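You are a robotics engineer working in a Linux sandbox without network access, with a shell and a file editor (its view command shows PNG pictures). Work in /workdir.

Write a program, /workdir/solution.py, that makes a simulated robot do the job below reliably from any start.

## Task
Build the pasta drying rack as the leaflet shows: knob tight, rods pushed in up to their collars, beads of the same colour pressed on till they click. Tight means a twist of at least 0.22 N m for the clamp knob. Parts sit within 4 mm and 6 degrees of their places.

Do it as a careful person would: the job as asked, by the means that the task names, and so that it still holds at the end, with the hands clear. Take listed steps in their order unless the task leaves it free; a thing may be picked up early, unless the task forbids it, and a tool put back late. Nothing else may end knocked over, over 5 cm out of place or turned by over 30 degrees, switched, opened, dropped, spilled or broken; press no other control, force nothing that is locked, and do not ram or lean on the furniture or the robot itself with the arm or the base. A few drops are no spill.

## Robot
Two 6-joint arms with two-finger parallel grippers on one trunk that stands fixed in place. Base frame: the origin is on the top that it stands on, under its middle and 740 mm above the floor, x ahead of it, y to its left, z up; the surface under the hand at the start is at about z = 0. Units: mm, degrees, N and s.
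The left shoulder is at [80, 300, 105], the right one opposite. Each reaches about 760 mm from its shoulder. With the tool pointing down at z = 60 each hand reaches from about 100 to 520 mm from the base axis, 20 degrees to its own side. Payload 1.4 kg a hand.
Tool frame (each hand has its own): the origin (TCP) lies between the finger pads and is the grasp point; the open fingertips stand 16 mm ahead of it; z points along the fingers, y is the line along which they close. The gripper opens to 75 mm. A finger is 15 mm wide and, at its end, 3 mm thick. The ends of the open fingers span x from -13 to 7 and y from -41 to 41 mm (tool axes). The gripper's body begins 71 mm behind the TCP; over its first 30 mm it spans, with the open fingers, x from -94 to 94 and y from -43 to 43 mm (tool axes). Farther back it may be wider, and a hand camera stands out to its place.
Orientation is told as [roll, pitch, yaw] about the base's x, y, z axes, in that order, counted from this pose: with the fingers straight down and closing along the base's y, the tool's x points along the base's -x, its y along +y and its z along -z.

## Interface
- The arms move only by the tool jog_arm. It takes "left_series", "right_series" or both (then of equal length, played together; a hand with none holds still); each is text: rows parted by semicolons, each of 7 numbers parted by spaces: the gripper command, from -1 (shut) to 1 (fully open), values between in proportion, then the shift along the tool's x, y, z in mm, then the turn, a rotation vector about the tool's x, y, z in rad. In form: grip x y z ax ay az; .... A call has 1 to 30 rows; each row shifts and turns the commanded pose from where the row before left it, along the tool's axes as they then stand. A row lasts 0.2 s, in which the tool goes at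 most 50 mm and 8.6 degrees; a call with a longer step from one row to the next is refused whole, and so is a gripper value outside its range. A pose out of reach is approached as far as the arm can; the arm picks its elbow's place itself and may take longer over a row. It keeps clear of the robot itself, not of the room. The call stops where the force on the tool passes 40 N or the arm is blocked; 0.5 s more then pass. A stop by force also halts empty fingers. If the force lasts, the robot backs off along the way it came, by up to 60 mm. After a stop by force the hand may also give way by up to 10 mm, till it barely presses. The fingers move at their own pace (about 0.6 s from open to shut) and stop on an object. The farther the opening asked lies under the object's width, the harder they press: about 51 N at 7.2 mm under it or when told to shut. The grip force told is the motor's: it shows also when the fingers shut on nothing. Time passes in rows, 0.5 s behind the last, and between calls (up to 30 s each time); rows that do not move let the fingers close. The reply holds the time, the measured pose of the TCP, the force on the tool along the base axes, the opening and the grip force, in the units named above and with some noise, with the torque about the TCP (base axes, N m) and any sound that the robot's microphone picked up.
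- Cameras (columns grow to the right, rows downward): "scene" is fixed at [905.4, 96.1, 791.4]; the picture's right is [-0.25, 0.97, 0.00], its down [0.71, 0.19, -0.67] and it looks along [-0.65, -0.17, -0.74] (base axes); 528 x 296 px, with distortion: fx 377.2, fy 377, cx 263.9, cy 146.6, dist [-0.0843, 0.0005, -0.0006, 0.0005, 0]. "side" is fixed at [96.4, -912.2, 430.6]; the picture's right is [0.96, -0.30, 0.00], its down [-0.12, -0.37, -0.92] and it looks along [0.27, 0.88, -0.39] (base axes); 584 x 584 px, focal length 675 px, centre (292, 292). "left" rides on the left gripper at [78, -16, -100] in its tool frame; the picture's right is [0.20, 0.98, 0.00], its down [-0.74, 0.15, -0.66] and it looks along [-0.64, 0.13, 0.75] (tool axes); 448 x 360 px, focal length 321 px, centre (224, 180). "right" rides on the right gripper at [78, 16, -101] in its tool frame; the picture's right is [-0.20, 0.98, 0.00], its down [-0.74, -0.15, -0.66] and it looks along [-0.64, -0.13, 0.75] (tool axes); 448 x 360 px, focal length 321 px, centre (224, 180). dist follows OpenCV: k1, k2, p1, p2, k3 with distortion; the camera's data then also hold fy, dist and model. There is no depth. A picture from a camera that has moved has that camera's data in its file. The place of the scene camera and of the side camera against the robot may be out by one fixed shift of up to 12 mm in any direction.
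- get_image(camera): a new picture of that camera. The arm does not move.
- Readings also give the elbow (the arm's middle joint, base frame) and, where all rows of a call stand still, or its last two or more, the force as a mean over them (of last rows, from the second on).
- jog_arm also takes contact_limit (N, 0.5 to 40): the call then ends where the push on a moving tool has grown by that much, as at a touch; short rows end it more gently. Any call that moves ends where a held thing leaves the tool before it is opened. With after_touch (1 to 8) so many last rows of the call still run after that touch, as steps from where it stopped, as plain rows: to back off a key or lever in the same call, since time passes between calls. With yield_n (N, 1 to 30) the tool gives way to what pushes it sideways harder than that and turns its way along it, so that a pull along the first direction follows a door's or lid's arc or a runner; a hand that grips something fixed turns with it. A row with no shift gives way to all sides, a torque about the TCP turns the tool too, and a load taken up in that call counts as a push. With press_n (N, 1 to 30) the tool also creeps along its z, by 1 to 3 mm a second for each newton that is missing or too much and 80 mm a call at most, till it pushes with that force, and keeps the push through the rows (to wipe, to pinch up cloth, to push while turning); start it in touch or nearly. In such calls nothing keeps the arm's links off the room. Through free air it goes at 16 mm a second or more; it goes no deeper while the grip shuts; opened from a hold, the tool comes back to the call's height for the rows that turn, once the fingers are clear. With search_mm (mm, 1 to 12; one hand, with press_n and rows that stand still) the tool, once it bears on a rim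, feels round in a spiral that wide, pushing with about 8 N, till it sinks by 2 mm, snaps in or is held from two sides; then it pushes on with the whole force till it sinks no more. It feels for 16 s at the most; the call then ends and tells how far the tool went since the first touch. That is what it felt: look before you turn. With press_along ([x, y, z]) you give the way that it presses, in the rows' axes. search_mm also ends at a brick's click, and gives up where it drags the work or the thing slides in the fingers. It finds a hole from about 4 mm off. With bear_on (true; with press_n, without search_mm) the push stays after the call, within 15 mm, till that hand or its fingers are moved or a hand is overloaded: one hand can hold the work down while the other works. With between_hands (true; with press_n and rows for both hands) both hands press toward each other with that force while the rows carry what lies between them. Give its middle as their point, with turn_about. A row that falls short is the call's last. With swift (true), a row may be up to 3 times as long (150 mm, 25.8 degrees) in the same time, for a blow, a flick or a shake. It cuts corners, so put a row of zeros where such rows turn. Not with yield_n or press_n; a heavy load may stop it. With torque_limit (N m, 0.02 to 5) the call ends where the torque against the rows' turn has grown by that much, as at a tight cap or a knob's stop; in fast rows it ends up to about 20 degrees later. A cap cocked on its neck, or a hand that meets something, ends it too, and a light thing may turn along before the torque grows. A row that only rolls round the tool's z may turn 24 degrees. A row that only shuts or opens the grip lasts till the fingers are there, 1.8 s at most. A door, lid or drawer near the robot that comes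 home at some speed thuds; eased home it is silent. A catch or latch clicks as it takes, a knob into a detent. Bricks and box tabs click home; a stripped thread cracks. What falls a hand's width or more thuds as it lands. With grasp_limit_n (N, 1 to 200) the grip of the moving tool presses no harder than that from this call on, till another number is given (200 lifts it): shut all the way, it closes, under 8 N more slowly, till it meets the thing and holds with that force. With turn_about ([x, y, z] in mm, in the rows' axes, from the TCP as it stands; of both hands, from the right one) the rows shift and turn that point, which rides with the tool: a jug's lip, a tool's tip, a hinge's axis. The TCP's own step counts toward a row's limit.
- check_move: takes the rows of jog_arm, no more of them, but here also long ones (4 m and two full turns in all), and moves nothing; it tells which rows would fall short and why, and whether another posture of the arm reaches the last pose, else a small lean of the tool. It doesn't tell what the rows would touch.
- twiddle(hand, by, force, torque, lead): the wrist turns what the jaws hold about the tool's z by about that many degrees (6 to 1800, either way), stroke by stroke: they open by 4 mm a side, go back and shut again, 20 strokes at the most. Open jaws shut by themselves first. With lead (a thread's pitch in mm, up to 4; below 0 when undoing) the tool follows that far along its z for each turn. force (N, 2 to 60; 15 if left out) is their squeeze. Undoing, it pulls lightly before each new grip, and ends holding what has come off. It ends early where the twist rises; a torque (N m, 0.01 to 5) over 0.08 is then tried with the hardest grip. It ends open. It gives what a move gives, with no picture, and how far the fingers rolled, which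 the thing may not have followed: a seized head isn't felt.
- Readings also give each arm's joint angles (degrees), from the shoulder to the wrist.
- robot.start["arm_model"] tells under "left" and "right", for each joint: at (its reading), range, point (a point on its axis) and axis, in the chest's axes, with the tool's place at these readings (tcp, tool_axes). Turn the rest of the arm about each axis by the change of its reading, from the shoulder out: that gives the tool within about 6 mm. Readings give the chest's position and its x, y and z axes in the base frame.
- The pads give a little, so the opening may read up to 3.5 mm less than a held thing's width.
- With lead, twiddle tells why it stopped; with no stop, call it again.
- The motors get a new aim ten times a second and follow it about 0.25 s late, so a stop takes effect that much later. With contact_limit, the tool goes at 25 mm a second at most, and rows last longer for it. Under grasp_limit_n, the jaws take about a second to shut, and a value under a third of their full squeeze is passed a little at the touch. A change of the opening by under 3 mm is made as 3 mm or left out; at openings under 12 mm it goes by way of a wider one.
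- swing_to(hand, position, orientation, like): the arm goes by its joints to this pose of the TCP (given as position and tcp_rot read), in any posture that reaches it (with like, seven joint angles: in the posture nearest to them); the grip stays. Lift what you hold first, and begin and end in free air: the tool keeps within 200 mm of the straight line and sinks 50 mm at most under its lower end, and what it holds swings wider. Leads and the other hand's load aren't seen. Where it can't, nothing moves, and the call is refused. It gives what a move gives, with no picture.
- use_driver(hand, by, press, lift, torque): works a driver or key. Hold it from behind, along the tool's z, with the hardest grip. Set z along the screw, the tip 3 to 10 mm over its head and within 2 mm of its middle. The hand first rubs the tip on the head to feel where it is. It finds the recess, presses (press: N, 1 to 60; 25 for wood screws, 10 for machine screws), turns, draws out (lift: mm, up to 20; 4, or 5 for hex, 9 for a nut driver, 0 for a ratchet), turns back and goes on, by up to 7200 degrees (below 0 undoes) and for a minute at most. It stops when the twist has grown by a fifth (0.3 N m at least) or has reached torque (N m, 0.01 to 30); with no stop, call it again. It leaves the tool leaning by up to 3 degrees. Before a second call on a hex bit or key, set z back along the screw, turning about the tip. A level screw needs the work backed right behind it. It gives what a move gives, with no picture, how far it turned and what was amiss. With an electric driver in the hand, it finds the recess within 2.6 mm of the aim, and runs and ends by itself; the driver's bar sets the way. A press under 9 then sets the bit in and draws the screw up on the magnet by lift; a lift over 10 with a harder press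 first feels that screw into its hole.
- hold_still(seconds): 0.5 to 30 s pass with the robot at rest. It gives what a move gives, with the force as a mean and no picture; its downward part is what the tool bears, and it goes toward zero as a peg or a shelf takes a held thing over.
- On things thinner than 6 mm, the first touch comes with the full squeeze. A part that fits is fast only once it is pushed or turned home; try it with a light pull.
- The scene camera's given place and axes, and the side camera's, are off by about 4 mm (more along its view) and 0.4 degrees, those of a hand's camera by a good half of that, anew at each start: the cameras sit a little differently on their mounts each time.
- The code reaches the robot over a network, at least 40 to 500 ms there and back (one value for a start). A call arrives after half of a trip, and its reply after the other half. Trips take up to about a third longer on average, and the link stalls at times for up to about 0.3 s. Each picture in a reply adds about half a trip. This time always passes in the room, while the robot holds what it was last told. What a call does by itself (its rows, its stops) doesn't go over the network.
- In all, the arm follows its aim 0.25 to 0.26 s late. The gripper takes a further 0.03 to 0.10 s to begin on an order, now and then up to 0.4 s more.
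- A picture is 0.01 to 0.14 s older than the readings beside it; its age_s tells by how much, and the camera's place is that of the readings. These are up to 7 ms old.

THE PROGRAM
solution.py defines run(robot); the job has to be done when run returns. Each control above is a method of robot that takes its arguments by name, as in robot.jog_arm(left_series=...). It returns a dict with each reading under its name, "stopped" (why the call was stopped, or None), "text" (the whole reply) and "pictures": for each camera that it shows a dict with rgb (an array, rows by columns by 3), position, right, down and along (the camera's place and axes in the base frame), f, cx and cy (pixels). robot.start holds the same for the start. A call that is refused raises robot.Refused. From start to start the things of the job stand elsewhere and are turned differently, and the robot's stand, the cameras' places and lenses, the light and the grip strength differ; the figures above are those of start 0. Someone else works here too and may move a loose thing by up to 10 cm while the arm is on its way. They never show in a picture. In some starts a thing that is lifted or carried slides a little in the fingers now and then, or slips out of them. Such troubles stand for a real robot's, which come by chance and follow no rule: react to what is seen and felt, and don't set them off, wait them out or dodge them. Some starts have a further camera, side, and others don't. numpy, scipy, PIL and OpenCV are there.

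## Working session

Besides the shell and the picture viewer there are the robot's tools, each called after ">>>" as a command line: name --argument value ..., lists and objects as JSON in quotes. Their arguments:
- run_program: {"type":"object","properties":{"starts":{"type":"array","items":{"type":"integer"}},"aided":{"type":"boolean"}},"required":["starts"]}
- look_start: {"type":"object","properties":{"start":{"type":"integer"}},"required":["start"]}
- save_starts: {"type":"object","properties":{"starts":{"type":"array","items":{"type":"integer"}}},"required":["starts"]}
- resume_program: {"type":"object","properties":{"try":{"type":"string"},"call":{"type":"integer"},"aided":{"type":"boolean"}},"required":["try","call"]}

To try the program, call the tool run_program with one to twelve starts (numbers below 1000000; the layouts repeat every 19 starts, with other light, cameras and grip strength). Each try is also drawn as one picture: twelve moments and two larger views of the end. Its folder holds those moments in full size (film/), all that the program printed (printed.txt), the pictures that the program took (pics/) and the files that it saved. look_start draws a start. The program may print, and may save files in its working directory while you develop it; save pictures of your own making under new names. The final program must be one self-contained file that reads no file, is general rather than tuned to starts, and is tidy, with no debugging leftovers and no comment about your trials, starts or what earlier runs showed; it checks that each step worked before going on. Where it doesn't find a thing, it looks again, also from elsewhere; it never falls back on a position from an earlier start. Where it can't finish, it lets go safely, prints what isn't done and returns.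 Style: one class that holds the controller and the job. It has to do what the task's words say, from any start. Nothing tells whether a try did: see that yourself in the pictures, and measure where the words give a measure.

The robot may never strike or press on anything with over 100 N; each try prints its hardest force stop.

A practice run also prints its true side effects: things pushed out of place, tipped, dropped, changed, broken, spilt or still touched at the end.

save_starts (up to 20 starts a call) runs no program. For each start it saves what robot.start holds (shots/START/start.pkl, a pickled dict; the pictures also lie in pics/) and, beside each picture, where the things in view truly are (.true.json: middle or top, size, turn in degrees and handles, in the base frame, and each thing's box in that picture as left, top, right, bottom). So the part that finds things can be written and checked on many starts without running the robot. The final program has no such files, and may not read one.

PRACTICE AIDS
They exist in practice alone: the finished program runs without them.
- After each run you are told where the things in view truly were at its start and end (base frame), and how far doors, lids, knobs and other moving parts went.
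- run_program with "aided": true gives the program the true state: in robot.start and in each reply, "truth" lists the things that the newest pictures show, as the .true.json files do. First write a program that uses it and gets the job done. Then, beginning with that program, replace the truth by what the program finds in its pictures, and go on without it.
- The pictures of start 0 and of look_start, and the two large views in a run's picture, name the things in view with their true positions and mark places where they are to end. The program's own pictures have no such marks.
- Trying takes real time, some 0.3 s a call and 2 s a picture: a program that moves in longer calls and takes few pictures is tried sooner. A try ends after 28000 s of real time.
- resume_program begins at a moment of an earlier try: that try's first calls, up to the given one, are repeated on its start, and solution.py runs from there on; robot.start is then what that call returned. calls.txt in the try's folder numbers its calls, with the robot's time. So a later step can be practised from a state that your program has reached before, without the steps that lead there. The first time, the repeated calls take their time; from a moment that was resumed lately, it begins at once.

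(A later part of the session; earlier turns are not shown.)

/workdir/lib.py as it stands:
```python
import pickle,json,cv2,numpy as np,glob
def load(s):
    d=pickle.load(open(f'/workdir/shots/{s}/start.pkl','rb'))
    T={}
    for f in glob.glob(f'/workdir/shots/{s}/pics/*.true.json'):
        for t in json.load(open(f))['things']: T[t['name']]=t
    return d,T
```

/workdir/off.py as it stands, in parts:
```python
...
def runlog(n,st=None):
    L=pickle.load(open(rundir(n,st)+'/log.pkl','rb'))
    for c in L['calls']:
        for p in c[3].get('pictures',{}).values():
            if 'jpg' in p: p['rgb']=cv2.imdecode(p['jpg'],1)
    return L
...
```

```bash
cd /workdir && cat src/j_job.py src/z_run.py && cat devh.py && cat mk.sh st.sh lg.sh
```

```text
    # ------------------------------------------------------------ the job

    def side_view(self, hand):
        """The compass direction from which the other hand watches this one's work on the post."""
        return 70 if hand == "left" else -70

    def fit_post(self):
        hand, local = self.bring("post")
        self.watch(hand, "post", local, [(0, 0, 30), (0, 0, 55)], 230, self.side_view(hand), 15)
        self.enter(hand, "post", local)
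        self.work_in(hand, "post", local)
        self.seat(hand, "post", local, 4)

    def rack_trouble(self, base, limit):
        """How awkward the rest of the job is with the base at a pose; infinite over the limit."""
        obstacles = [(self.things[name].shape, self.place(name)) for name in ("leaflet", "mast") if self.known(name)]
        post = base @ SEATS["post"].local
        beam, total = post @ SEATS["beam"].local, 0
        parents = {"red rod": beam, "red bead": beam @ SEATS["red rod"].local, "blue rod": beam,
                   "blue bead": beam @ SEATS["blue rod"].local, "beam": post}
        for name, parent in parents.items():
            kind, least = kind_of(name), limit - total
            for (rank, grasp), hand in product(enumerate(kind.grasps), kind.hands):
                least = min(least, 0.7 * rank + self.best_seat(hand, name, grasp, least - 0.7 * rank, parent, obstacles)[0])
            total += least
            if total >= limit - 1e-6:
                return np.inf
        return total

    def slide_way(self, goal):
        """Poses of the base, from where it is to a goal, along which it touches nothing; or None."""
        start, shape = self.place("base"), self.things["base"].shape
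        others = self.solids(["base", *self.fitted])

        def room(T):
            return min(gap_between((shape, shifted(T, -2 * Z)), body, 10) for body in others)

        least = min(room(start), 6) - 0.5
        for corner in (blend(start, goal, 0.5), pose(goal[:3, 3], start[:3, :3]), pose(start[:3, 3], goal[:3, :3])):
            way = paced([start, corner, goal], 15)
            if room(goal) > 7 and all(room(T) > least for T in way):
                return way
        return None

    def best_base_way(self):
        """The way to a place where both hands can work on the rack; empty if the base is well enough where it is."""
        start = self.place("base")
        best = (self.rack_trouble(start, GOOD_RACK), [])
        if np.isfinite(best[0]):
            return []
        goals = [flat(x, y, 0, yaw) for x, y, yaw in grid(range(230, 400, 20), range(-90, 31, 20), range(-10, 26, 7))]
        best = (3 * GOOD_RACK, [])
        for effort, i in sorted((size_of(offset(start, goal)) @ (0.03, 0.05), i) for i, goal in enumerate(goals)):
            if effort + EASIEST_RACK > best[0]:
                break
            way = self.slide_way(goals[i])
            if way:
                best = min(best, (effort + self.rack_trouble(goals[i], best[0] - effort), way), key=lambda choice: choice[0])
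        return best[1]

    def drag_base(self, way):
        """Takes the post and slides the base along as much of a way as one grasp allows."""
        kind, post, best = kind_of("post"), self.things["post"].local, (0, 0, None, None)
        for hand, same, (rank, grasp) in product(HANDS, kind.sames, enumerate(kind.grasps)):
            obstacles, cost, count = self.obstacles(hand, ["post", "base", OTHER[hand]]), 0, 0
            if self.trouble(hand, [self.place("post") @ same @ grasp @ pose(-APPROACH * Z)], obstacles, 60) < 8:
                for T in way:
                    cost = max(cost, strain(self.arms[hand], T @ post @ same @ grasp)
                               + self.trouble(hand, [T @ post @ same @ grasp], obstacles, 60))
                    if cost > 8:
                        break
                    count += 1
            best = max(best, (count, -cost - rank, hand, same @ grasp), key=lambda choice: choice[:2])
        count, _, hand, grasp = best
        need(count, "no hand can move the base")
        self.park(OTHER[hand])
        self.grip(hand, "post", grasp)
        held = inv(self.place("base")) @ self.place(hand)
        for first in range(0, count, 4):
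            part = way[first:min(first + 4, count)]
            step = part[-1][:3, 3] - (self.place(hand) @ inv(held))[:3, 3]
            force = DRAG_FORCE * unit(step * (1, 1, 0)) * min(np.linalg.norm(step) / 20, 1) * (first + 4 < count)
            self.drive({hand: self.commands(hand, [T @ held for T in part], 8, force, point=inv(held)[:3, 3])})
        T = self.place(hand) @ inv(held)
        self.put("base", None, flat(*T[:2, 3], 0, yaw_of(T)), doubt((4, 4, 0.3), (0.1, 0.1, 3)))
        self.release(hand)
        self.see_or_lose(hand, "post")

    def place_base(self):
        """Slides the base, where that is needed, till its length points away from the robot and there is room round it."""
        for _ in range(4):
            self.locate("base")
            if abs(wrap(yaw_of(self.place("base")) - 10)) > 90:
                self.put("base", None, self.place("base") @ flat(0, 0, 0, 180), doubt((2, 2, 0.3), (0.1, 0.1, 1)))
            way = self.best_base_way()
            if not way or (size_of(offset(way[0], way[-1])) < (15, 6)).all():
                return
            self.drag_base(way)

    def fit_on_post(self, name, points):
        hand, local = self.bring(name)
        self.watch(hand, name, local, points, 230, self.side_view(hand), 35)
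        self.enter(hand, name, local)
        self.work_in(hand, name, local)
        return hand, local

    def fit_beam(self):
        self.place_base()
        hand, local = self.fit_on_post("beam", [(0, 0, 150), (0, 0, 175)])
        self.seat(hand, "beam", local, 5)

    def fit_disc(self):
        hand, local = self.fit_on_post("disc", [(0, 0, 165), (0, 0, 190)])
        self.seat(hand, "disc", local, 4)

    def fit_knob(self):
        """Sets the knob on the stud; screwing it down is a step of its own."""
        hand, local = self.fit_on_post("knob", [(0, 0, 175), (0, 0, 195)])
        self.move(hand, self.tool_at("knob", local, KNOB_TRAVEL), 5, -4 * Z)
        self.fitted.add("knob")
        self.let_go(hand, "post", shifted(SEATS["knob"].local, KNOB_TRAVEL * Z), doubt((0.3, 0.3, 1), 0.2))

    def knob_tool(self, yaw):
        return flat(*self.place("knob")[:3, 3], yaw) @ kind_of("knob").grasps[0]

    def knob_stroke(self):
        """The hand with the widest stroke on the knob, and the stroke's compass directions, clockwise."""
        strokes = []
        for hand, arm in self.arms.items():
            obstacles = self.obstacles(hand, [OTHER[hand], "post", "disc", "knob"])
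            yaws = bearing(arm, self.place("knob")[:3, 3]) + np.arange(55, -56, -10)
            free = [self.trouble(hand, [self.knob_tool(yaw)], obstacles, 50) < 3 for yaw in yaws]
            strokes += [(hand, [yaw for yaw, _ in run]) for good, run in groupby(zip(yaws, free), lambda entry: entry[1]) if good]
        need(strokes, "no hand can turn the knob")
        return max(strokes, key=lambda stroke: len(stroke[1]))

    def twist_on_knob(self, hand, reply):
        lever = (self.place(hand) - self.place("knob"))[:3, 3] / 1000
        return reply[hand + "_moment"][2] + np.cross(lever, self.arms[hand].force)[2]

    def swivel(self, hand, yaw, pace=45.0, force=(0, 0, 0), **options):
        """Turns the tool about the knob's axis to a compass direction."""
        turns = yaw + np.linspace(wrap(heading_of(self.place(hand)) - yaw), 0, 12)
        return self.drive({hand: self.commands(hand, [self.knob_tool(turn) for turn in turns], pace, force)}, **options)

    def wring(self, hand, yaws):
        """Turns the knob on in small steps, through one stroke at the most. Tells whether it is tight."""
        for yaw in np.arange(yaws[0] - 4, yaws[-1], -4):
            reply = self.move(hand, self.knob_tool(yaw), 20, -5 * Z)
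            if self.twist_on_knob(hand, reply) > TIGHT and self.twist_on_knob(hand, self.pause(hand, 3)) > TIGHT:
                return True
        return False

    def tighten_knob(self):
        """Turns the knob down stroke by stroke, and from the first resistance on in small steps till it is tight."""
        hand, yaws = self.knob_stroke()
        knob, middle, snug, tight = self.things["knob"], np.mean(yaws), False, False
        self.set_gap(hand, 48)
        need(self.travel(hand, self.knob_tool(middle) @ pose(-40 * Z)), "there is no way to the knob")
        for stroke in range(45):
            if stroke % 4 == 0 or snug:
                self.loosen("knob", doubt((0, 0, 0.7), 0))
                self.look(OTHER[hand], "post", "beam", "knob")
                self.see_or_lose(hand, "knob")
            if stroke == 0:
                self.move(hand, self.knob_tool(middle), 10)
            self.swivel(hand, yaws[0])
            self.settle(hand, self.knob_tool(yaws[0]), within=1.5, tries=1)
            self.set_gap(hand, 0)
            if snug:
                tight = self.wring(hand, yaws)
            else:
                snug = not self.swivel(hand, yaws[-1], 40, -3 * Z * (stroke < 5), torque_limit=0.3)["done"]
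            sunk = wrap(yaws[0] - heading_of(self.place(hand))) / 360 * KNOB_PITCH
            knob.local = shifted(knob.local, -min(sunk, max(self.short_of_seat("knob"), 0)) * Z)
            if snug:
                self.move(hand, self.place(hand))
            self.set_gap(hand, 48)
            if tight:
                break
        self.swivel(hand, middle)
        self.move(hand, self.place(hand) @ pose(-40 * Z), 10)
        need(tight, "the knob does not get tight")
        self.loosen("beam", RACK_PLAY)
        for eye in HANDS:
            self.look(eye, "base", "post", "beam", "knob")
        need(self.short_of_seat("knob") < 3, "the knob is stuck above the disc")

    def fit_rod(self, colour):
        name, x = colour + " rod", HOLES[colour]
        hand, local = self.bring(name)
        self.watch(hand, name, local, [(x, -55, 0), (x, -90, 0)], 290, -40, 32)
        self.enter(hand, name, local)
        self.work_in(hand, name, local)
        self.seat(hand, name, local, 1)

    def hold_rod(self, name):
        """The right hand takes hold of a rod in the beam."""
        choices = [(*self.best_reach("right", name, self.place(name), grasp), 0.7 * rank)
                   for rank, grasp in enumerate(kind_of(name).grasps)]
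        _, grasp, _ = min(choices, key=lambda choice: choice[0] + choice[2])
        need(grasp is not None, f"the {name} is out of reach")
        self.loosen("beam", RACK_PLAY)
        self.grip("right", name, grasp)
        local = inv(self.place("beam")) @ self.place(name)
        local = pose(SEATS[name].local[:3, 3], align(local[:3, 1], Y) @ local[:3, :3])
        self.expect(name, "beam", local, doubt((0.5, 20, 0.5), (1, 50, 1)))
        return local

    def press_bead(self, name, rod):
        """Presses the bead and its rod together, one in each hand, till it clicks."""
        way, tools = self.place(rod)[:3, 1], {hand: self.place(hand) for hand in HANDS}
        points = {"left": self.things[name].local[:3, 3], "right": np.zeros(3)}
        clicked = False
        for force in (3, 7, 11, 14, 17, 20, 23, 26):
            reply = self.drive({hand: self.commands(hand, [tools[hand]], 5, sign * force * way, point=points[hand])
                                for hand, sign in (("left", -1), ("right", 1))})
            clicked = bool(reply.get("heard"))
            if clicked or not reply["done"] or max(size_of(offset(tools[hand], self.place(hand)))[0] for hand in HANDS) > 18:
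                break
        self.drive({hand: self.commands(hand, [tools[hand]], 8) for hand in HANDS})
        need(clicked, f"the {name} did not click")

    def fit_bead(self, colour):
        name, rod = colour + " bead", colour + " rod"
        hand, local = self.bring(name)
        held = self.hold_rod(rod)
        self.enter(hand, name, local)
        self.press_bead(name, rod)
        self.fitted.add(name)
        self.release(hand)
        self.seat("right", rod, held, 1)

    def attempt(self, step, *arguments):
        """Tries a step several times; gives the last complaint, or None once it has worked."""
        complaint = None
        for _ in range(6):
            try:
                if complaint:
                    self.recover()
                return step(*arguments)
            except (RuntimeError, self.robot.Refused) as error:
                complaint = str(error)
                print("Trouble:", complaint)
        return complaint

    def steps(self):
        return [("survey", self.survey), ("post", self.fit_post), ("beam", self.fit_beam), ("disc", self.fit_disc),
                ("knob", self.fit_knob), ("knob tight", self.tighten_knob),
                *((colour + " rod", self.fit_rod, colour) for colour in COLOURS),
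                *((colour + " bead", self.fit_bead, colour) for colour in COLOURS)]

    def build(self):
        for label, *step in self.steps():
            if self.attempt(*step):
                print("Not done:", label)
                break
        for hand in HANDS:
            self.attempt(self.park, hand)


def run(robot):
    RackBuilder(robot).build()


# ======================= DEV HARNESS =======================
import pickle, time, traceback, os
np.set_printoptions(linewidth=200, suppress=True, precision=2)
class Rec:
    def __init__(s, robot, n0=0):
        s.r = robot; s.start = robot.start; s.Refused = robot.Refused; s.calls = []; s.n = n0; s.truth = {}; s.t = 0; s.see(robot.start)
    def see(s, r):
        tr = r.get('truth') or []
        if isinstance(tr, dict): tr = tr['things']
        for t in tr: s.truth[t['name']] = dict(t, n=s.n)
        s.t = r.get('time', s.t)
    def __getattr__(s, k):
        f = getattr(s.r, k)
        def call(**kw):
            r = f(**kw); s.n += 1; s.see(r); s.calls.append((s.n, k, kw, dict(r))); return r
        return call
LOG = None
def say(*a):
    global LOG
    if LOG is None: LOG = open('log.txt', 'w')
    print(*a, file=LOG, flush=True)
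def fmt(T): return '%s y%.1f t%.1f' % (T[:3, 3].round(1), yaw_of(T), angle(T[:3, 2], Z))
_fit = fit_edges; FITS = []
def fit_edges(*a, **k):
    f = _fit(*a, **k); FITS.append(f); return f
class Dev(RackBuilder):
    marks = {}
    def picture(s, hand):
        v = super().picture(hand); v.n = s.robot.n; say('#%d t%.0f PIC %s' % (v.n, s.robot.t, hand)); return v
    def track(s, view, name, *a, **k):
        FITS.clear(); T0 = inv(view.T) @ s.place(name); W0 = s.place(name); r = super().track(view, name, *a, **k)
        F = [f for f in FITS if f]
        if F:
            f = max(F, key=lambda f: f.match * f.count ** .3); o = offset(W0, f.T)
            s.marks.setdefault(getattr(view, 'n', 0), []).append((name, r, f.edges.pixels.astype(np.float32), f.support.astype(np.float32)))
            if name not in ('tray', 'holder') or not r or np.abs(o[:3]).max() > 2:
                say('    %-12s %s m%.2f n%d d%s %s -> %s' % (name, r, f.match, f.count, o[:3].round(1), np.degrees(o[3:]).round(1), fmt(s.place(name))))
        return r
    def judge(s, views, name, T):
        r = super().judge(views, name, T); s.worths.append((round(float(r[0]), 2), T[:3, 3].round().astype(int).tolist(), round(yaw_of(T)))); return r
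    def find(s, view, name, *a, **k):
        t = time.time(); s.worths = []; r = super().find(view, name, *a, **k); say('   find', name, r, '%.1fs' % (time.time() - t), sorted(s.worths)[::-1][:4]); return r
    def drive(s, ways, **o):
        p0 = {h: s.arms[h].true[:3, 3] for h in ways}; r = super().drive(ways, **o)
        known = ('time', 'left', 'right', 'chest')
        extra = [l[:110] for l in r['text'].split('\n') if not l.startswith(known) or 'reach' in l or ' hand' in l]
        for h, poses in ways.items():
            a = s.arms[h]
            say('#%d t%.0f %s %dr %s d%s at%s dq%s F%s M%s g%.1f %s' % (s.robot.n, s.robot.t, h[0], len(poses), {k: np.round(v, 2).tolist() for k, v in o.items()} or '', (a.true[:3, 3] - p0[h]).round(1), a.true[:3, 3].round(1),
                (s.aimed(h) - a.q).round(1), a.force, r[h + '_moment'], a.gap, ' | '.join(extra)))
        return r
    def truth(s, *names):
        for k, v in s.robot.truth.items():
            if any(all(w in k for w in n.split()) for n in names) and 'holder' not in k: say('      TRUTH', k, v['centre'], 'yaw', v['yaw'], 'tilt', v['tilt'], v['foot_top_z'], '@%d' % v['n'])
    def attempt(s, step, *a):
        tag = '_'.join([step.__name__, *map(str, a)])
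        if tag in s.__dict__.setdefault('passed', []): return None
        s.mark(tag); say('=== STEP', tag, 't%.0f cpu%.0f' % (s.robot.t, time.process_time()), time.strftime('%H:%M:%S')); r = super().attempt(step, *a)
        say('=== END', tag, r); s.compare(); s.dump()
        if not r: s.passed.append(tag)
        if tag == STOP: raise SystemExit
        return r
    def recover(s):
        say('=== RECOVER'); s.compare(); return super().recover()
    def compare(s):
        o = []
        for k, v in s.robot.truth.items():
            if k in TRUE_NAMES and v['n'] > s.__dict__.get('compared', -1) and s.things[TRUE_NAMES[k]].local is not None:
                n = TRUE_NAMES[k]; e = apply(s.place(n), s.things[n].shape.centre)
                key = (v['centre'], v['yaw'], v['tilt'])
                if s.__dict__.setdefault('told', {}).get(n) != key or np.abs(e - v['centre']).max() > 3.5:
                    o.append('%s %s y%.0f t%.0f e%s' % (n, np.round(v['centre']).astype(int), v['yaw'], v['tilt'], (e - v['centre']).round().astype(int)))
                s.told[n] = key
        s.compared = s.robot.n; say('      TRUTH', ' | '.join(o))
    def mark(s, tag):
        if not CKS: return
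        d = {k: v for k, v in s.__dict__.items() if k != 'robot'}
        pickle.dump((s.robot.n, d), open('ck_%s.pkl' % tag.replace(' ', '_'), 'wb')); say('=== CHECKPOINT', tag, s.robot.n)
    def dump(s):
        for c in s.robot.calls:
            for p in c[3].get('pictures', {}).values():
                if 'rgb' in p and not KEEP: p['jpg'] = cv2.imencode('.jpg', p.pop('rgb'), [1, 95])[1]
        pickle.dump(dict(start=s.robot.start, calls=s.robot.calls, marks=s.marks), open('log.pkl', 'wb'))
def upgrade(c):
    for a in c.arms.values():
        a.__dict__.setdefault('width', 0)
    c.__dict__.setdefault('fitted', set())
    for n, t in c.things.items():
        w = n.split(); f = globals().get(w[-1] + '_shape')
        if f: t.shape = f(*w[:-1])
        elif w[-1] == 'fingers': t.shape = finger_outline()
def run(robot):
    if RESUME:
        n, d = pickle.load(open(RESUME, 'rb')); c = Dev.__new__(Dev); c.__dict__.update(d); c.robot = Rec(robot, n)
        if 'left_position' in robot.start: c.read(robot.start)
        c.marks = {}; upgrade(c)
    else: c = Dev(Rec(robot))
    try: script(c)
    except BaseException: say(traceback.format_exc()); print(traceback.format_exc()[-700:])
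    c.dump(); print('calls', c.robot.n, 'pics', sum(k[1] == 'get_image' for k in c.robot.calls), 'cpu %.0f' % time.process_time())
KEEP = False; RESUME = None; CKS = True; STOP = None
TRUE_NAMES = {'pasta rack base': 'base', 'pasta rack post': 'post', 'pasta rack beam': 'beam', 'clamp disc': 'disc', 'clamp knob': 'knob',
              **{c + ' drying rod': c + ' rod' for c in HOLES}, **{c + ' end bead': c + ' bead' for c in HOLES}}
_need = need
def need(condition, complaint):
    if not condition: say('!!! FAIL', complaint)
    _need(condition, complaint)
def script(c): c.build()
#!/bin/bash
# mk.sh            -> final program;  mk.sh dev [script.py] -> with logging harness
cd /workdir; cat src/[a-z]_*.py > solution.py
if [ "$1" = dev ]; then cat devh.py >> solution.py; [ -n "$2" ] && cat "$2" >> solution.py; fi
python3 -m py_compile solution.py && wc -l solution.py
#!/bin/bash
# st.sh run start : step summary
grep -E "=== (STEP|REC)|FAIL|TRUTH .|Traceback" runs/$(printf %03d $1)_start$2/log.txt | sed 's/  */ /g; s/\[ /[/g; s/=== //' | sed '2d' | cut -c1-${W:-230}
#!/bin/bash
# lg.sh run [start] [from-pattern]
d=$(ls -d runs/$(printf %03d $1)_start${2:-*} | head -1)
sed -n "/${3:-.}/,\$p" $d/log.txt | grep -v -E "^(left|right|chest|time)[_ :]" | sed 's/  */ /g; s/\[ /[/g; s/ \]/]/g' | cut -c1-${W:-260}
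```

```bash
cd /workdir && cat src/b_vision.py mock.py t34.py off.py
```

```text
def ramp(value, low, high):
    return np.clip((value - low) / (high - low), 0, 1)


def paint_maps(rgb):
    """For each paint, how well each pixel agrees with it (0 to 1)."""
    smooth = cv2.GaussianBlur(rgb.astype(np.float32), (0, 0), 0.8)
    level = np.log(smooth + 6)
    warm, gold = level[..., 0] - level[..., 1], level[..., 1] - level[..., 2]
    bright = smooth.max(2)
    washed = ramp(bright, 235, 252)
    maps = {
        "any": np.ones_like(warm),
        "tray": ramp(warm - 0.1 * gold, 0.02, -0.06) * ramp(warm, -0.36, -0.26) * ramp(gold, 0.2, 0.32)
        * ramp(gold, 1.15, 0.95),
        "wood": ramp(gold + 0.25 * washed, 0.5, 0.6) * ramp(gold - 1.5 * warm, 0.05, 0.17) * ramp(bright, 35, 60)
        * ramp(warm + 0.2 * washed, 0.14, 0.22) * ramp(gold - 2 * warm - 0.15 * washed, 0.5, 0.35),
        "brown": ramp(warm, 0.32, 0.42) * ramp(gold - 0.75 * warm, -0.1, 0.1),
        "dark": ramp(bright, 150, 90) * ramp(warm, -0.04, 0.04) * ramp(warm, 0.34, 0.24) * ramp(gold, 0.62, 0.48),
        "paper": ramp(bright, 70, 110) * ramp(warm, -0.06, 0.0) * ramp(warm + gold, 0.62, 0.48) * ramp(gold, 0.0, 0.08),
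        "red": ramp(warm, 0.35, 0.55) * ramp(gold - 0.75 * warm, 0.1, -0.05),
        "yellow": ramp(gold - 2 * warm, 0.35, 0.55) * ramp(warm, -0.06, 0.02) * ramp(gold, 0.55, 0.7)
        * ramp(bright, 50, 90),
        "green": ramp(warm - 0.5 * gold, -0.44, -0.6) * ramp(warm, -0.08, -0.18),
        "blue": ramp(gold + warm, 0.2, -0.05),
    }
    return np.stack([maps[name] for name in PAINTS], -1).astype(np.float32)


def new_view(picture):
    """A picture without its lens's distortion, with the camera's given pose and the paint maps."""
    rgb, centre = np.asarray(picture["rgb"]), np.array([picture["cx"], picture["cy"]]) - 0.5
    if picture.get("dist") is not None:
        lens = np.array([[picture["f"], 0, centre[0]], [0, picture["f"], centre[1]], [0, 0, 1]])
        rgb = cv2.undistort(rgb, lens, np.asarray(picture["dist"], float))
    axes = Rotation.from_matrix(np.array([picture["right"], picture["down"], picture["along"]]).T).as_matrix()
    smooth = cv2.GaussianBlur(rgb.astype(np.float32), (0, 0), 0.6)
    return SimpleNamespace(T=pose(picture["position"], axes), f=picture["f"], centre=centre, rgb=rgb, smooth=smooth,
                           coarse=np.log(cv2.GaussianBlur(smooth, (0, 0), 1.0) + 30), paints=paint_maps(rgb))


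def patched(shots):
    """One picture from (picture, bodies) pairs of a fixed camera, each pixel from where the bodies are farthest."""
    view, rooms = new_view(shots[0][0]), []
    for _, bodies in shots:
        free = np.ones(view.rgb.shape[:2], np.uint8)
        for shape, T in bodies:
            corners = np.clip(project(view, apply(T, shape.cloud)), -5000, 5000).astype(np.int32)
            cv2.fillConvexPoly(free, cv2.convexHull(corners), 0)
        rooms.append(cv2.distanceTransform(free, cv2.DIST_L2, 3) - cv2.distanceTransform(1 - free, cv2.DIST_L2, 3))
    choice = np.argmax(rooms, axis=0)[None, ..., None]
    return dict(shots[0][0], rgb=np.take_along_axis(np.array([shot[0]["rgb"] for shot in shots]), choice, 0)[0])


def paint_at(view, pixels, paints):
    """Agreement of the pixels (one row of them for each entry of paints) with those paints."""
    height, width = view.rgb.shape[:2]
    column = np.clip(np.rint(pixels[..., 0]), 0, width - 1).astype(int)
    row = np.clip(np.rint(pixels[..., 1]), 0, height - 1).astype(int)
    return view.paints[row, column, paints.reshape((-1,) + (1,) * (pixels.ndim - 2))]


def outline(view, shape, T, blockers):
    """The shape's edge points that the view should show; borders are those at which their paint ends."""
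    eye = view.T[:3, 3]
    points, outs, paints = visible_edges(shape, apply(inv(T), eye))
    world = apply(T, points)
    pixels = project(view, world)
    keep = in_frame(view, pixels, 4) & ((world - eye) @ view.T[:3, 2] > 20)
    keep[keep] = ~hidden(eye, world[keep], [(shape, T, -0.3), *blockers])
    world, outs = world[keep], outs[keep] @ T[:3, :3].T
    beyond = 2 * (world + 2 * outs) - eye
    alike = [(shape, T, 0), *(body for body in blockers if body[0].paint == shape.paint)]
    borders = (paints[keep] > 0) & ((paints[keep] != shape.paint) | ~hidden(eye, beyond, alike))
    return SimpleNamespace(points=points[keep], pixels=pixels[keep], normals=unit((outs @ view.T[:3, :3])[:, :2]),
                           outs=outs, paints=paints[keep], borders=borders, share=keep.sum() / max(len(keep), 1))


def edge_profiles(view, edges, reach):
    """For the places along each edge point's normal: their worth with and nearly without the paint, and offsets."""
    steps = np.arange(-reach - 2, reach + 3)
    line = edges.pixels[:, None] + steps[:, None] * edges.normals[:, None]
    along = edges.normals[:, None, ::-1] * (1.2, -1.2)
    colour = sum(sample(view.smooth, line + k * along) for k in (-1, 0, 1)) / 3
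    slope = np.linalg.norm(colour[:, 2:] - colour[:, :-2], axis=2)
    before, middle, after = slope[:, :-2], slope[:, 1:-1], slope[:, 2:]
    peak = (middle >= before) & (middle > after)
    places = steps[2:-2] + np.where(peak, 0.5 * (after - before) / np.maximum(2 * middle - before - after, 1e-3), 0)
    contrast = middle / (colour[:, 2:-2].mean(2) + 30)
    own = paint_at(view, line[:, 2:-2] - 2 * edges.normals[:, None], edges.paints)
    own *= 1 - edges.borders[:, None] * paint_at(view, line[:, 2:-2] + 2.5 * edges.normals[:, None], edges.paints)
    strength = peak * ramp(contrast, 0.05, 0.2) * in_frame(view, line[:, 2:-2])
    return strength * (0.35 + 0.65 * own), strength * (0.75 + 0.25 * own), places


def edge_slopes(view, T, edges):
    """How far each edge point moves along its normal, in pixels, for a nudge of the shape."""
    in_view = inv(view.T) @ T
    local = apply(in_view, edges.points)
    n, depth = edges.normals, local[:, 2:]
    push = np.c_[n, -(n * local[:, :2]).sum(1, keepdims=True) / depth] * view.f / depth @ in_view[:3, :3]
    return np.c_[push, np.cross(edges.points, push)]


def fit_edges(view, shape, start, expected, spread, blockers, reach=8):
    """Fits a shape to the picture's edges, from start on, held to expected by the covariance spread."""
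    T, firmness = start, np.linalg.inv(spread + np.diag([1e-4] * 3 + [1e-8] * 3))
    for reach in (reach, max(reach // 2, 3), 3, 2):
        edges = outline(view, shape, T, blockers)
        if len(edges.points) < 10:
            return None
        worth, strength, places = edge_profiles(view, edges, reach + 1)
        slopes, pull = edge_slopes(view, T, edges), offset(T, expected)
        rows, step = np.arange(len(worth)), np.zeros(6)
        for width in np.geomspace(reach * 0.6, max(reach * 0.2, 0.6), 5):
            miss = places - (slopes @ step)[:, None]
            votes = worth / (1 + (miss / width) ** 2) ** 2
            best = votes.argmax(1)
            weight = votes[rows, best] / (0.6 + width) ** 2
            information = slopes.T @ (slopes * weight[:, None])
            step = np.linalg.solve(information + firmness, slopes.T @ (weight * places[rows, best]) + firmness @ pull)
        T = nudge(T, step)
    support = (strength * np.exp(-(miss / 1.3) ** 2)).max(1)
    colours = paint_at(view, edges.pixels - 2 * edges.normals, edges.paints)[edges.paints >= PAINTS.index("red")]
    return SimpleNamespace(T=T, information=information, match=support.mean(), count=len(support), edges=edges,
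                           support=support, colours=colours)


def sight_doubt(view, fit):
    """How wrong a fit's distance may be, since blur and rounded edges change a thing's size in the picture."""
    sight = apply(inv(fit.T), view.T[:3, 3]) - fit.edges.points.mean(0)
    sight = np.r_[sight * 0.6 / np.ptp(fit.edges.pixels, axis=0).mean(), 0, 0, 0]
    return np.outer(sight, sight)


def border_score(view, inner, outer, paints):
    """For points just inside and outside of a border: how well the picture shows the paint ending there."""
    inner, outer = project(view, inner), project(view, outer)
    seen = in_frame(view, inner) & in_frame(view, outer)
    contrast = ramp(np.linalg.norm(sample(view.coarse, inner) - sample(view.coarse, outer), axis=-1), 0.08, 0.3)
    return (seen * (0.3 * contrast + 0.7 * (paint_at(view, inner, paints) - paint_at(view, outer, paints)))).sum(0)


def border_points(view, shape, T, count):
    """Some points on a shape's borders, whether in the picture or not, their ways outward and their paints."""
    wide = SimpleNamespace(T=pose(view.T[:3, 3], align(Z, T[:3, 3] - view.T[:3, 3])), f=0.1, centre=view.centre,
                           rgb=view.rgb)
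    edges = outline(wide, shape, T, [])
    rows = np.flatnonzero(edges.borders)
    if len(rows):
        shares = np.cumsum(np.bincount(edges.paints[rows])[edges.paints[rows]] ** -0.6)
        rows = rows[np.searchsorted(shares, np.linspace(0, shares[-1], count))]
    return apply(T, edges.points[rows]), edges.outs[rows], edges.paints[rows]


def search_places(view, shape, rests, centre, reach, step, count=5):
    """The likeliest poses of a shape that lies as one of the rests, shifted to within reach of centre."""
    cells = int(np.ceil(reach / 80))
    middles = (np.arange(cells) - (cells - 1) / 2) * 2 * reach / cells
    shifts, found = grid(*[np.arange(-reach / cells, reach / cells + 1, step)] * 2, 0), []
    for middle, rest in product(grid(centre[0] + middles, centre[1] + middles, 0), rests):
        points, outs, paints = border_points(view, shape, shifted(rest, middle), 60)
        points, outs = points[:, None] + shifts, 0.7 * step * outs[:, None]
        score = border_score(view, points - outs, points + outs, paints) / 60
        found.append((score.max(), shifted(rest, middle + shifts[score.argmax()])))
    return sorted(found, key=lambda entry: -entry[0])[:count]


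def search_tilt(views, bodies):
    """The turn of a camera, the same in all of its views, by which they agree best with the known bodies."""
    turns = Rotation.from_rotvec(np.radians(grid(*[np.arange(-9, 9.1, 0.75)] * 2, np.arange(-7.5, 8, 1.5))))
    score = 0
    for view, (shape, T) in product(views, bodies):
        points, outs, paints = border_points(view, shape, T, 50)
        ends = [np.einsum("kji,nj->nki", turns.as_matrix(), apply(inv(view.T), points + side * outs))
                for side in (-6, 6)]
        score = score + border_score(view, *(apply(view.T, end) for end in ends), paints)
    return turns[score.argmax()].as_matrix()
# kinematic stand-in for the robot, to test the planning offline
from off import *
class Fake:
    Refused=RuntimeError
    def __init__(s,c): s.c=c; s.n=0; s.t=0; s.truth={}; s.calls=[]; s.strokes=0
    def reply(s):
        r=dict(stopped=None,text='',time=s.t,pictures={})
        for h,a in s.c.arms.items():
            q=np.zeros(7); q[a.joints]=a.q; T=a.reading
            r.update({h+'_position':T[:3,3],h+'_tcp_rot':Rotation.from_matrix(T[:3,:3]@TOOL_DOWN).as_euler('xyz',degrees=True),h+'_joint angles':q,h+'_finger_gap':a.gap,h+'_force':np.zeros(3),h+'_moment':[0,0,.6],h+'_finger_force':0})
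        return r
    def jog_arm(s,**k):
        s.n+=1; r=s.reply()
        for h,a in s.c.arms.items():
            if h+'_series' not in k: continue
            T=a.command; q=a.q
            for row in k[h+'_series'].split(';'):
                v=np.array(row.split(),float); T=nudge(T,v[1:]); q2=solve_joints(a,T,q); s.t+=.2
                assert size_of(v[1:])[0]<=50 and size_of(v[1:])[1]<=8.6,size_of(v[1:])
                if q2 is None or joint_room(a,q2)<0: r['text']='out of reach'; T=chain(a,q)[0]; break
                q=q2
            Q=np.zeros(7); Q[a.joints]=q; gap=(v[0]+1)/2*FULL_GAP
            for n,t in s.c.things.items():
                kind=KINDS.get(n.split()[-1])
                if kind and t.local is not None and gap<5 and gap_between((t.shape,s.c.place(n)),(tube_shape(np.zeros(3),14*Z,3),s.c.place(h)),5)<3: gap=width_in(n,inv(s.c.place(n))@s.c.place(h))-1
            if a.held and v[0]==-1: gap=a.width
            r.update({h+'_position':T[:3,3],h+'_tcp_rot':Rotation.from_matrix(T[:3,:3]@TOOL_DOWN).as_euler('xyz',degrees=True),h+'_joint angles':Q,h+'_finger_gap':gap})
        if 'torque_limit' in k:
            s.strokes+=1
            if s.strokes>22: r['stopped']='torque'
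        if len(k)==2 and 'left_series' in k and 'right_series' in k: r['heard']='snap'
        s.t+=.5; return r
def mock(c):
    c.robot=Fake(c); c.marks={}; c.look=lambda hand,*names: {n:True for n in names}; c.dump=lambda:None; return c
def from_truth(st):
    d,T=load(st); c=Dev(Rec(SimpleNamespace(start=d,Refused=RuntimeError))); mock(c)
    for n,P in truth_poses(T).items():
        if n in('knob',) and T['clamp knob']['foot_top_z'][0]<5: P=shifted(P,-16*Z)
        c.put(n,None,P,doubt(1,.3))
    for h,a in c.arms.items():
        q=c.lookout(h,-10); a.q=q; a.command=a.reading=chain(a,q)[0]; c.refresh(h)
    c.passed=['survey']; return c
from mock import *
import off
for st in map(int,sys.argv[1:]):
    c=from_truth(st); t=time.process_time(); g=Dev.attempt.__globals__; g['LOG']=open('v/mock%d.txt'%st,'w')
    print('---',st,fmt(c.place('base')))
    try: c.build()
    except Exception: print(traceback.format_exc()[-600:])
    print(st,'calls',c.robot.n,'t %.0f'%c.robot.t,'cpu %.0f'%(time.process_time()-t),fmt(c.place('base')),len(c.fitted))
# offline: load the whole source + harness, replay recorded calls
import sys,glob,pickle,os
for _f in sorted(glob.glob('/workdir/src/[a-y]_*.py')): globals().setdefault('_src',[]).append(open(_f).read())
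exec(compile(''.join(_src)+open('/workdir/devh.py').read(),'src','exec'))
from mont import mont
from lib import load
from dev import draw,rundir,tpose
from shapes_dev import NAMES
LOG=sys.stdout; CKS=False
def runlog(n,st=None):
    L=pickle.load(open(rundir(n,st)+'/log.pkl','rb'))
    for c in L['calls']:
        for p in c[3].get('pictures',{}).values():
            if 'jpg' in p: p['rgb']=cv2.imdecode(p['jpg'],1)
    return L
class Replay:
    Refused=RuntimeError
    def __init__(s,L): s.start=L['start']; s.it=iter(L['calls']); s.fake=not any(c[2].get('camera')=='scene' for c in L['calls'])
    def __getattr__(s,k):
        def call(**kw):
            if kw.get('camera')=='scene' and s.fake: return s.start
            c=next(s.it); assert c[1]==k,(c[0],c[1],k); return c[3]
        return call
def truth_poses(t):
    o={NAMES[n][0]:tpose(v,NAMES[n][2],NAMES[n][1]) for n,v in t.items() if n in NAMES}
    if 'pasta drying rack leaflet' in t: o['leaflet']=tpose(t['pasta drying rack leaflet'],0,90)@pose((-96.5,0,0))
    return o
def overlay(L,n,marks=None,scale=1,crop=None,gamma=.7):
    c=[c for c in L['calls'] if c[0]==n][0]; cam=c[2]['camera']; v=SimpleNamespace(rgb=c[3]['pictures'][cam]['rgb']); it=[]
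    for name,ok,px,sup in (L['marks'] if marks is None else marks).get(n,[]):
        it+=[(px[sup>.25],(255,0,0) if ok else (255,255,0)),(px[sup<=.25],(0,0,255))]
    im=draw(v,it,scale,crop,gamma,cam in HANDS); cv2.putText(im,'%d %s'%(n,cam),(4,16),0,.55,(0,255,255),2); return im
def ck(n,tag,st=None):
    k,d=pickle.load(open(rundir(n,st)+'/ck_%s.pkl'%tag,'rb')); c=Dev.__new__(Dev); c.__dict__.update(d); upgrade(c); return c
def errors(c,T):
    o=[]
    for n,P in T.items():
        if not c.known(n): o.append(n+' MISSING'); continue
        per=1 if n in('disc','knob') else 180 if n in ('base','post') else 360
        o.append('%s %s %.0f'%(n,(c.place(n)-P)[:3,3].round().astype(int),wrap(yaw_of(c.place(n))-yaw_of(P),per)))
    return ' | '.join(o)
```

```bash
cd /workdir && W=215 ./lg.sh 31 20 "STEP tighten_knob" | grep -v -E "^ *(post|beam|knob|base|tray|holder) " | head -48
```

```text
=== STEP tighten_knob t235 cpu38 19:48:35
#149 t237 r 1r d[0.2 0.2 0.1] at[288.7 -177.4 216.] dq[-0.1 0.2 -0.2 0.5 -0.4 -0.4] F[0.1 -0.5 0.4] M[-0.03, 0.03, -0.02] g48.0 
#150 t240 r 11r d[-9.6 75.2 41.9] at[279.2 -102.2 257.9] dq[0. 0. 0. 0. 0. 0.] F[-4.8 -4.9 1.2] M[0.59, -0.46, 0.19] g48.0 right hand out of reach, approached as far as the arm can: row 11 (row 11: the arm would mee
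!!! FAIL there is no way to the knob
=== RECOVER
 TRUTH 
#151 t241 l 3r d[6.1 8.2 -3.9] at[317.9 -19.9 237.1] dq[0.4 -0.7 0.1 -1.1 -1.3 0.1] F[4.7 -1.8 1.7] M[-0.05, 0.09, 0.01] g54.0 
#151 t241 r 1r d[4.1 3.7 -4.6] at[283.2 -98.5 253.3] dq[-0.1 -1.5 0.3 0.2 -0.2 -0.4] F[-2.3 -2.8 0.6] M[0.16, -0.07, 0.12] g48.0 
#152 t242 r 1r d[0. 0. 0.] at[283.2 -98.5 253.3] dq[-0.1 -1.5 0.3 0.2 -0.2 -0.4] F[-2.6 -1.9 1.5] M[0.14, -0.05, 0.12] g48.0 
#153 t243 r 2r d[6.3 6.7 -2.6] at[289.6 -91.8 250.7] dq[0. 0. 0. 0. 0. 0.] F[-4.2 -5. 3.2] M[0.52, -0.44, 0.21] g48.0 right hand out of reach, approached as far as the arm can: row 2 (row 2: the arm would meet the o
!!! FAIL there is no way to the knob
=== RECOVER
 TRUTH 
#154 t244 l 3r d[5.1 7.4 -6.7] at[329.7 -4.7 229.4] dq[0.2 -0.6 0.3 -1. -1. 0.1] F[0. 1.4 -3.] M[-0.01, 0.1, -0.05] g54.0 
#154 t244 r 1r d[3.4 0.9 -7.1] at[292.9 -90.8 243.6] dq[-0.2 -1.2 -0.3 0.2 -1.1 -0.6] F[0.6 -0.8 2.] M[0.11, -0.06, 0.12] g48.0 
#155 t245 r 1r d[-0. 0.1 -0.] at[292.9 -90.7 243.6] dq[-0.2 -1.2 -0.3 0.2 -1.1 -0.6] F[-1.2 -0.6 1.7] M[0.1, -0.09, 0.08] g48.0 
#156 t246 r 2r d[2.6 2.4 -1.4] at[295.5 -88.4 242.2] dq[-0.2 -0.7 0.6 0.6 -0.3 -0.5] F[-3.6 -3. 2.4] M[0.31, -0.29, 0.13] g48.0 
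#157 t246 PIC left
#158 t246 PIC right
#159 t249 r 6r d[16.3 13.4 -19.8] at[309.9 -73.5 222.5] dq[-0.4 1. 1.4 1.6 0.8 -0.8] F[-8.5 -3.8 6.9] M[0.76, -0.6, 0.18] g48.0 
#160 t252 r 10r d[13.8 -12.1 -12.2] at[323.7 -85.6 210.3] dq[1.1 -0.1 0.2 2.4 -1.2 -2.3] F[0.1 -5.3 5.9] M[0.81, -0.09, -0.15] g48.0 
#161 t254 r 5r d[-0.7 0.6 -1.5] at[323. -85.1 208.8] dq[2. -0. 0.1 2.7 -1.9 -2.5] F[0.4 -6.5 5.7] M[0.84, 0.03, -0.26] g48.0 
#162 t254 r 1r d[-2.4 -1.3 -0.1] at[320.6 -86.3 208.7] dq[2.1 0.1 -0.1 2.3 -2. -3.4] F[1.2 -7.1 4.5] M[1.02, -0.03, -0.36] g32.4 
#163 t258 r 19r {'torque_limit': 0.3} d[-11.2 0.4 0.1] at[309.4 -85.9 208.8] dq[0. 0. 0. 0. 0. 0.] F[-3.7 -1.4 -3.6] M[0.03, -0.12, -0.07] g32.2 stopped in row 7 (right hand): the torque grew by the amount asked; th
#164 t258 r 1r d[-1.1 0.7 0.1] at[308.3 -85.2 208.9] dq[0.4 -0.4 0.5 0.7 -0.4 0.] F[-0.3 0.5 -2.3] M[0.02, -0.14, -0.05] g32.2 
#165 t260 r 1r d[-3.7 -0.5 -1.5] at[304.5 -85.6 207.4] dq[0.2 -0.5 0.5 -0.1 -0. 0.] F[-0.2 -1. -2.1] M[-0.01, -0.05, 0.03] g48.2 
#166 t260 PIC left
#167 t260 PIC right
#168 t262 r 7r d[10.8 0.1 -1.7] at[314.2 -86.3 205.] dq[1.3 -0.5 0.2 0.4 -2.1 -1.4] F[2.5 -2.2 -0.2] M[0.24, 0.24, -0.3] g48.5 
#169 t264 r 4r d[0.1 -0. 0.7] at[314.4 -86.3 205.8] dq[1.6 -1.1 0.4 -0.7 -2.6 -1.6] F[2.3 -5.1 -1.4] M[0.39, 0.22, -0.26] g48.5 
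#170 t265 r 1r d[2.1 1. 0.6] at[316.4 -85.3 206.4] dq[1.9 -1.1 0.5 -0.1 -2.5 -1.6] F[2.4 -4.6 0.1] M[0.39, 0.38, -0.27] g32.2 
#171 t266 r 3r d[-1.3 -0.2 -0.7] at[315.1 -85.5 205.7] dq[1.5 -0.1 2. 0.7 -0.7 -0.2] F[6.2 -1.5 7.2] M[0.21, 0.26, -0.16] g32.2 
#172 t267 r 3r d[-1.9 0.8 -0.2] at[313.2 -84.6 205.4] dq[1.4 -0.1 2. 0.7 -0.6 0.6] F[3.2 -3.9 5.1] M[0.31, 0.12, -0.06] g32.2 
#173 t269 r 4r d[-1.3 0.9 -0.1] at[312. -83.7 205.3] dq[1.1 -0.2 2.3 0.6 -0.8 1.] F[3.1 -4.7 4.8] M[0.32, -0.04, -0.05] g32.2 
#174 t270 r 4r d[-1.5 0.3 -0.] at[310.5 -83.4 205.3] dq[1. -0.1 2.1 0.7 -0.7 1.3] F[2.1 -2.5 5.1] M[0.22, 0.0, 0.0] g32.2 
#175 t272 r 4r d[-0.8 0.6 0.1] at[309.8 -82.7 205.3] dq[0.9 -0. 2. 1. -0.8 1.1] F[3.7 -1. 6.8] M[0.02, 0.04, 0.02] g32.2 
#176 t273 r 4r d[-1.5 0.5 0.2] at[308.3 -82.2 205.5] dq[0.6 0.1 2. 1.1 -0.9 1.3] F[2.3 -1.6 5.2] M[0.08, -0.13, 0.02] g32.2 
#177 t275 r 4r d[-1.1 0.2 -0.4] at[307.2 -81.9 205.1] dq[0.6 0.3 1.8 1.3 -0.6 2.] F[1.8 -1.7 5.] M[0.06, -0.22, 0.13] g32.2 
#178 t276 r 5r d[-0.9 0.6 0.1] at[306.3 -81.4 205.3] dq[0.5 0.3 1.8 1.4 -0.7 2.] F[1.7 -0.9 4.7] M[0.04, -0.26, 0.13] g32.2 
#179 t278 r 5r d[-0.6 0.1 -0.4] at[305.7 -81.2 204.9] dq[0.4 0.4 1.6 1.6 -0.8 1.9] F[-0.1 -2.2 3.6] M[0.07, -0.32, 0.09] g32.2 
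#180 t280 r 5r d[-0.5 0.4 -0.2] at[305.1 -80.8 204.7] dq[0.5 0.3 1.8 1.6 -0.6 2.2] F[0.9 -1.1 3.9] M[0.03, -0.3, 0.13] g32.2 
#181 t281 r 5r d[-1. 0.1 0.1] at[304.1 -80.7 204.9] dq[0.4 0.4 1.6 1.7 -0.6 2.2] F[0.4 -2.9 4.] M[0.04, -0.38, 0.14] g32.2 
#182 t283 r 5r d[-0.8 0.3 0.] at[303.3 -80.5 204.9] dq[0.4 0.3 1.8 1.5 -0.4 2.8] F[-0.8 -2.1 2.5] M[0.08, -0.47, 0.17] g32.2 
#183 t285 r 5r d[-1. -0.4 -0.1] at[302.2 -80.9 204.9] dq[0.4 0.6 1.5 1.6 -0.6 2.6] F[-1.3 -1.8 3.4] M[0.05, -0.64, 0.22] g32.2 
#184 t286 r 5r d[-0.7 0.7 0.2] at[301.5 -80.2 205.1] dq[0.3 0.6 1.6 1.1 -0.4 3.2] F[-2.7 -3. 1.8] M[0.06, -0.66, 0.22] g32.2 
#185 t288 r 6r d[-1.2 0.5 -0.2] at[300.3 -79.7 204.9] dq[0.1 0.7 1.6 1.1 -0.6 3.] F[-2.2 -2.7 1.4] M[0.04, -0.78, 0.31] g32.2 
#186 t290 r 6r d[-0.4 -0.3 0.] at[299.9 -80. 205.] dq[-0.1 0.7 1.6 0.9 -0.3 3.2] F[-4.8 -3.6 0.4] M[0.0, -0.83, 0.32] g32.2 
#187 t292 r 6r d[-2.4 0.7 -0.2] at[297.5 -79.3 204.8] dq[-0.2 0.9 1.4 0.8 -0.7 2.9] F[-2.2 -3. 1.7] M[-0.01, -0.72, 0.29] g32.2 
```

```bash
cd /workdir && W=235 ./lg.sh 31 20 "^#187 " | grep -v -E "^ *(post|beam|knob|base|tray|holder) " | head -34; python3 - <<'E'
from off import *
L=runlog(31,20)
for c in L['calls']:
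    if c[0] in (150,163): print(c[0],[l for l in c[3]['text'].split('\n') if 'reach' in l or 'stopp' in l])
E
```

```text
#187 t292 r 6r d[-2.4 0.7 -0.2] at[297.5 -79.3 204.8] dq[-0.2 0.9 1.4 0.8 -0.7 2.9] F[-2.2 -3. 1.7] M[-0.01, -0.72, 0.29] g32.2 
#188 t294 r 6r d[-0.7 0.1 0.3] at[296.8 -79.3 205.1] dq[-0.4 1. 1.4 0.7 -0.3 3.2] F[-3.5 -2.3 2.9] M[-0.17, -0.72, 0.35] g32.2 
#189 t296 r 6r d[-1.2 0.3 0.] at[295.6 -79. 205.2] dq[-0.4 1.1 1.3 0.6 -0.1 3.1] F[-5.7 -3.4 2.] M[0.11, -0.91, 0.3] g32.2 
#190 t297 r 6r d[-0.8 0.4 0.] at[294.8 -78.6 205.2] dq[-0.3 1.1 1.3 0.5 0.4 3.9] F[-4. -2.2 2.9] M[-0.02, -0.69, 0.33] g32.2 
#191 t300 r 7r d[-1.3 0.7 0.2] at[293.5 -78. 205.4] dq[-0.1 1.5 0.9 0.9 1.7 6.4] F[-3.1 -1.8 1.6] M[0.14, -0.71, 0.33] g32.2 
#192 t302 r 8r d[-1.8 1.1 -0.2] at[291.7 -76.8 205.2] dq[-0.1 2.2 -0. 2.4 3.1 10.1] F[-1. -2.1 1.7] M[0.34, -0.57, 0.34] g32.2 
#193 t305 r 11r d[-1.7 0.9 0.2] at[290. -75.9 205.4] dq[0. 3.2 -1.2 3.8 4.6 14.] F[-0.3 -3.1 1.] M[0.3, -0.54, 0.33] g32.2 
#194 t308 r 13r d[-1.9 0.5 0.9] at[288.1 -75.4 206.3] dq[0.2 4.4 -2.3 5.2 6.3 18.9] F[-0.3 -2. 2.2] M[0.26, -0.48, 0.28] g32.2 
#195 t312 r 15r d[-2.8 0.6 0.3] at[285.4 -74.8 206.6] dq[0. 5.7 -3.8 6.9 7.1 22.5] F[1. -1.6 2.] M[0.15, -0.3, 0.25] g32.2 
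#196 t316 r 17r d[-1.6 -0.2 0.5] at[283.8 -75. 207.1] dq[-0.1 7. -5.3 8.5 7.8 25.7] F[0.1 -2.5 1.7] M[0.18, -0.22, 0.26] g32.2 
#197 t320 r 18r d[-1.5 0.4 0.5] at[282.3 -74.6 207.6] dq[-0.3 8.2 -6.6 10. 8.2 28.8] F[0.5 -1.3 2.4] M[0.3, -0.34, 0.28] g32.2 
#198 t323 r 11r d[-6.8 -3.8 4.5] at[275.5 -78.4 212.1] dq[3.2 3.7 -2.9 4.1 10.9 26.9] F[4.7 -0.8 -3.3] M[0.15, -0.09, -0.09] g32.2 
#199 t324 r 1r d[-20.1 -7.9 -7.] at[255.3 -86.3 205.2] dq[2.8 3.7 -2.8 -0.8 14.2 27.2] F[2. 1.9 1.1] M[0.02, -0.09, -0.02] g48.2 
#200 t324 PIC left
#201 t324 PIC right
#202 t326 r 13r d[6. 0.5 -2.2] at[258.5 -86.6 205.4] dq[0. 0. 0. 0. 0. 0.] F[-6. -3.7 -1.5] M[0.23, -0.42, -0.06] g48.0 right hand out of reach, approached as far as the arm can: row 6 (row 6: the arm would meet the other arm; sho
#203 t328 r 14r d[0.1 -0.3 0.3] at[258.6 -86.9 205.7] dq[0. 0. 0. 0. 0. 0.] F[-3.6 -2.4 0.] M[0.19, -0.23, -0.07] g48.0 right hand out of reach, approached as far as the arm can: row 3 (row 3: the arm would meet the other arm; sho
#204 t329 r 1r d[10.4 7.6 2.] at[268.9 -79.2 207.7] dq[0. -0. 0. 3. -0. 0.5] F[-0.3 0.9 1.5] M[0.0, 0.0, -0.03] g0.0 
#205 t330 r 6r d[0. 0.1 -0.1] at[268.9 -79.1 207.7] dq[0. 0. 0. 0. 0. 0.] F[-2. -0.3 0.5] M[0.06, -0.12, -0.02] g0.0 right hand out of reach, approached as far as the arm can: row 1 (row 1: the arm would meet the other arm; sho
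#206 t331 r 5r d[0. 0. 0.] at[268.9 -79.1 207.7] dq[0. 0. 0. 0. 0. 0.] F[-1.7 -1.1 -0.8] M[0.1, -0.12, 0.0] g0.0 right hand out of reach, approached as far as the arm can: row 1 (row 1: the arm would meet the other arm; sho
#207 t332 r 5r d[0. 0. 0.] at[268.9 -79.1 207.7] dq[0. 0. 0. 0. 0. 0.] F[-3.2 -2.2 -0.2] M[0.07, -0.07, -0.03] g0.0 right hand out of reach, approached as far as the arm can: row 1 (row 1: the arm would meet the other arm; sho
#208 t332 r 5r d[0.1 0. -0.] at[269. -79.1 207.6] dq[0. 0. 0. 0. 0. 0.] F[-1.7 -0.7 -1.8] M[0.09, -0.1, -0.06] g0.0 right hand out of reach, approached as far as the arm can: row 1 (row 1: the arm would meet the other arm; sho
#209 t334 r 6r d[18.7 3.1 -6.5] at[287.7 -76. 201.1] dq[-1.7 0.7 1.1 -1.9 3.3 2.6] F[-8. 1.2 2.3] M[-0.11, -0.73, 0.3] g0.0 
#210 t336 r 6r d[-1.3 2.3 -0.4] at[286.4 -73.7 200.7] dq[-1.5 0.3 1. -1.4 4.9 2.7] F[-7.6 0. 0.] M[-0.01, -0.77, 0.34] g0.0 
#211 t338 r 7r d[0.4 -0.3 -0.7] at[286.7 -74. 200.] dq[-1.3 0.1 1.1 -1.3 4.7 2.5] F[-5.7 1.7 3.] M[-0.09, -0.67, 0.27] g0.0 
#212 t340 r 7r d[-1. 1.6 0.2] at[285.7 -72.3 200.1] dq[-1.4 0.5 0.8 -0.6 5. 2.3] F[-6.9 0.4 3.8] M[0.04, -0.72, 0.32] g0.0 
#213 t342 r 7r d[-0.9 1.2 -0.2] at[284.8 -71.2 200.] dq[-1.4 0.3 0.9 -0.6 5.3 2.3] F[-4.8 2.1 5.2] M[-0.03, -0.71, 0.35] g0.0 
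#214 t344 r 7r d[-1.2 0.7 -0.3] at[283.5 -70.4 199.7] dq[-1.4 0.2 1. -0.7 5.8 2.9] F[-9.3 -0.7 -0.4] M[0.08, -0.76, 0.29] g0.0 
#215 t346 r 7r d[-0.4 0.8 0.7] at[283.1 -69.6 200.4] dq[-1.5 0.6 0.7 -0.2 5.9 2.8] F[-7. 1. 1.2] M[-0.02, -0.77, 0.32] g0.0 
#216 t348 r 7r d[-0.3 0.8 0.4] at[282.8 -68.7 200.7] dq[-1.6 0.3 1. -0.5 5.7 2.7] F[-8.2 0.4 2.8] M[-0.11, -0.76, 0.36] g0.0 
#217 t351 r 7r d[0.4 1.6 0.7] at[283.2 -67.2 201.5] dq[-1.5 0.5 0.9 0.1 6. 2.4] F[-7.8 1.6 3.] M[-0.06, -0.8, 0.32] g0.0 
#218 t353 r 7r d[0.9 -0.2 0.1] at[284.1 -67.4 201.5] dq[-1.5 0.6 0.9 0.2 5.7 2.7] F[-7.3 1.6 2.6] M[-0.07, -0.76, 0.34] g0.0 
#219 t355 r 7r d[0.4 1.5 0.] at[284.5 -65.9 201.6] dq[-1.6 0.8 0.9 0.6 5.5 2.5] F[-6.7 3. 5.3] M[-0.14, -0.83, 0.24] g0.0 
#220 t357 r 7r d[2.1 -0.1 0.3] at[286.5 -66. 201.9] dq[-1.6 0.9 1. 0.9 4.9 2.5] F[-8.7 -0.2 1.2] M[-0.12, -0.89, 0.26] g0.0 
150 ['right hand out of reach, approached as far as the arm can: row 11 (row 11: the arm would meet the other arm; short by 9.0 mm and 2.0 degrees)']
163 ['stopped in row 7 (right hand): the torque grew by the amount asked; the commanded pose is now the measured one']
```

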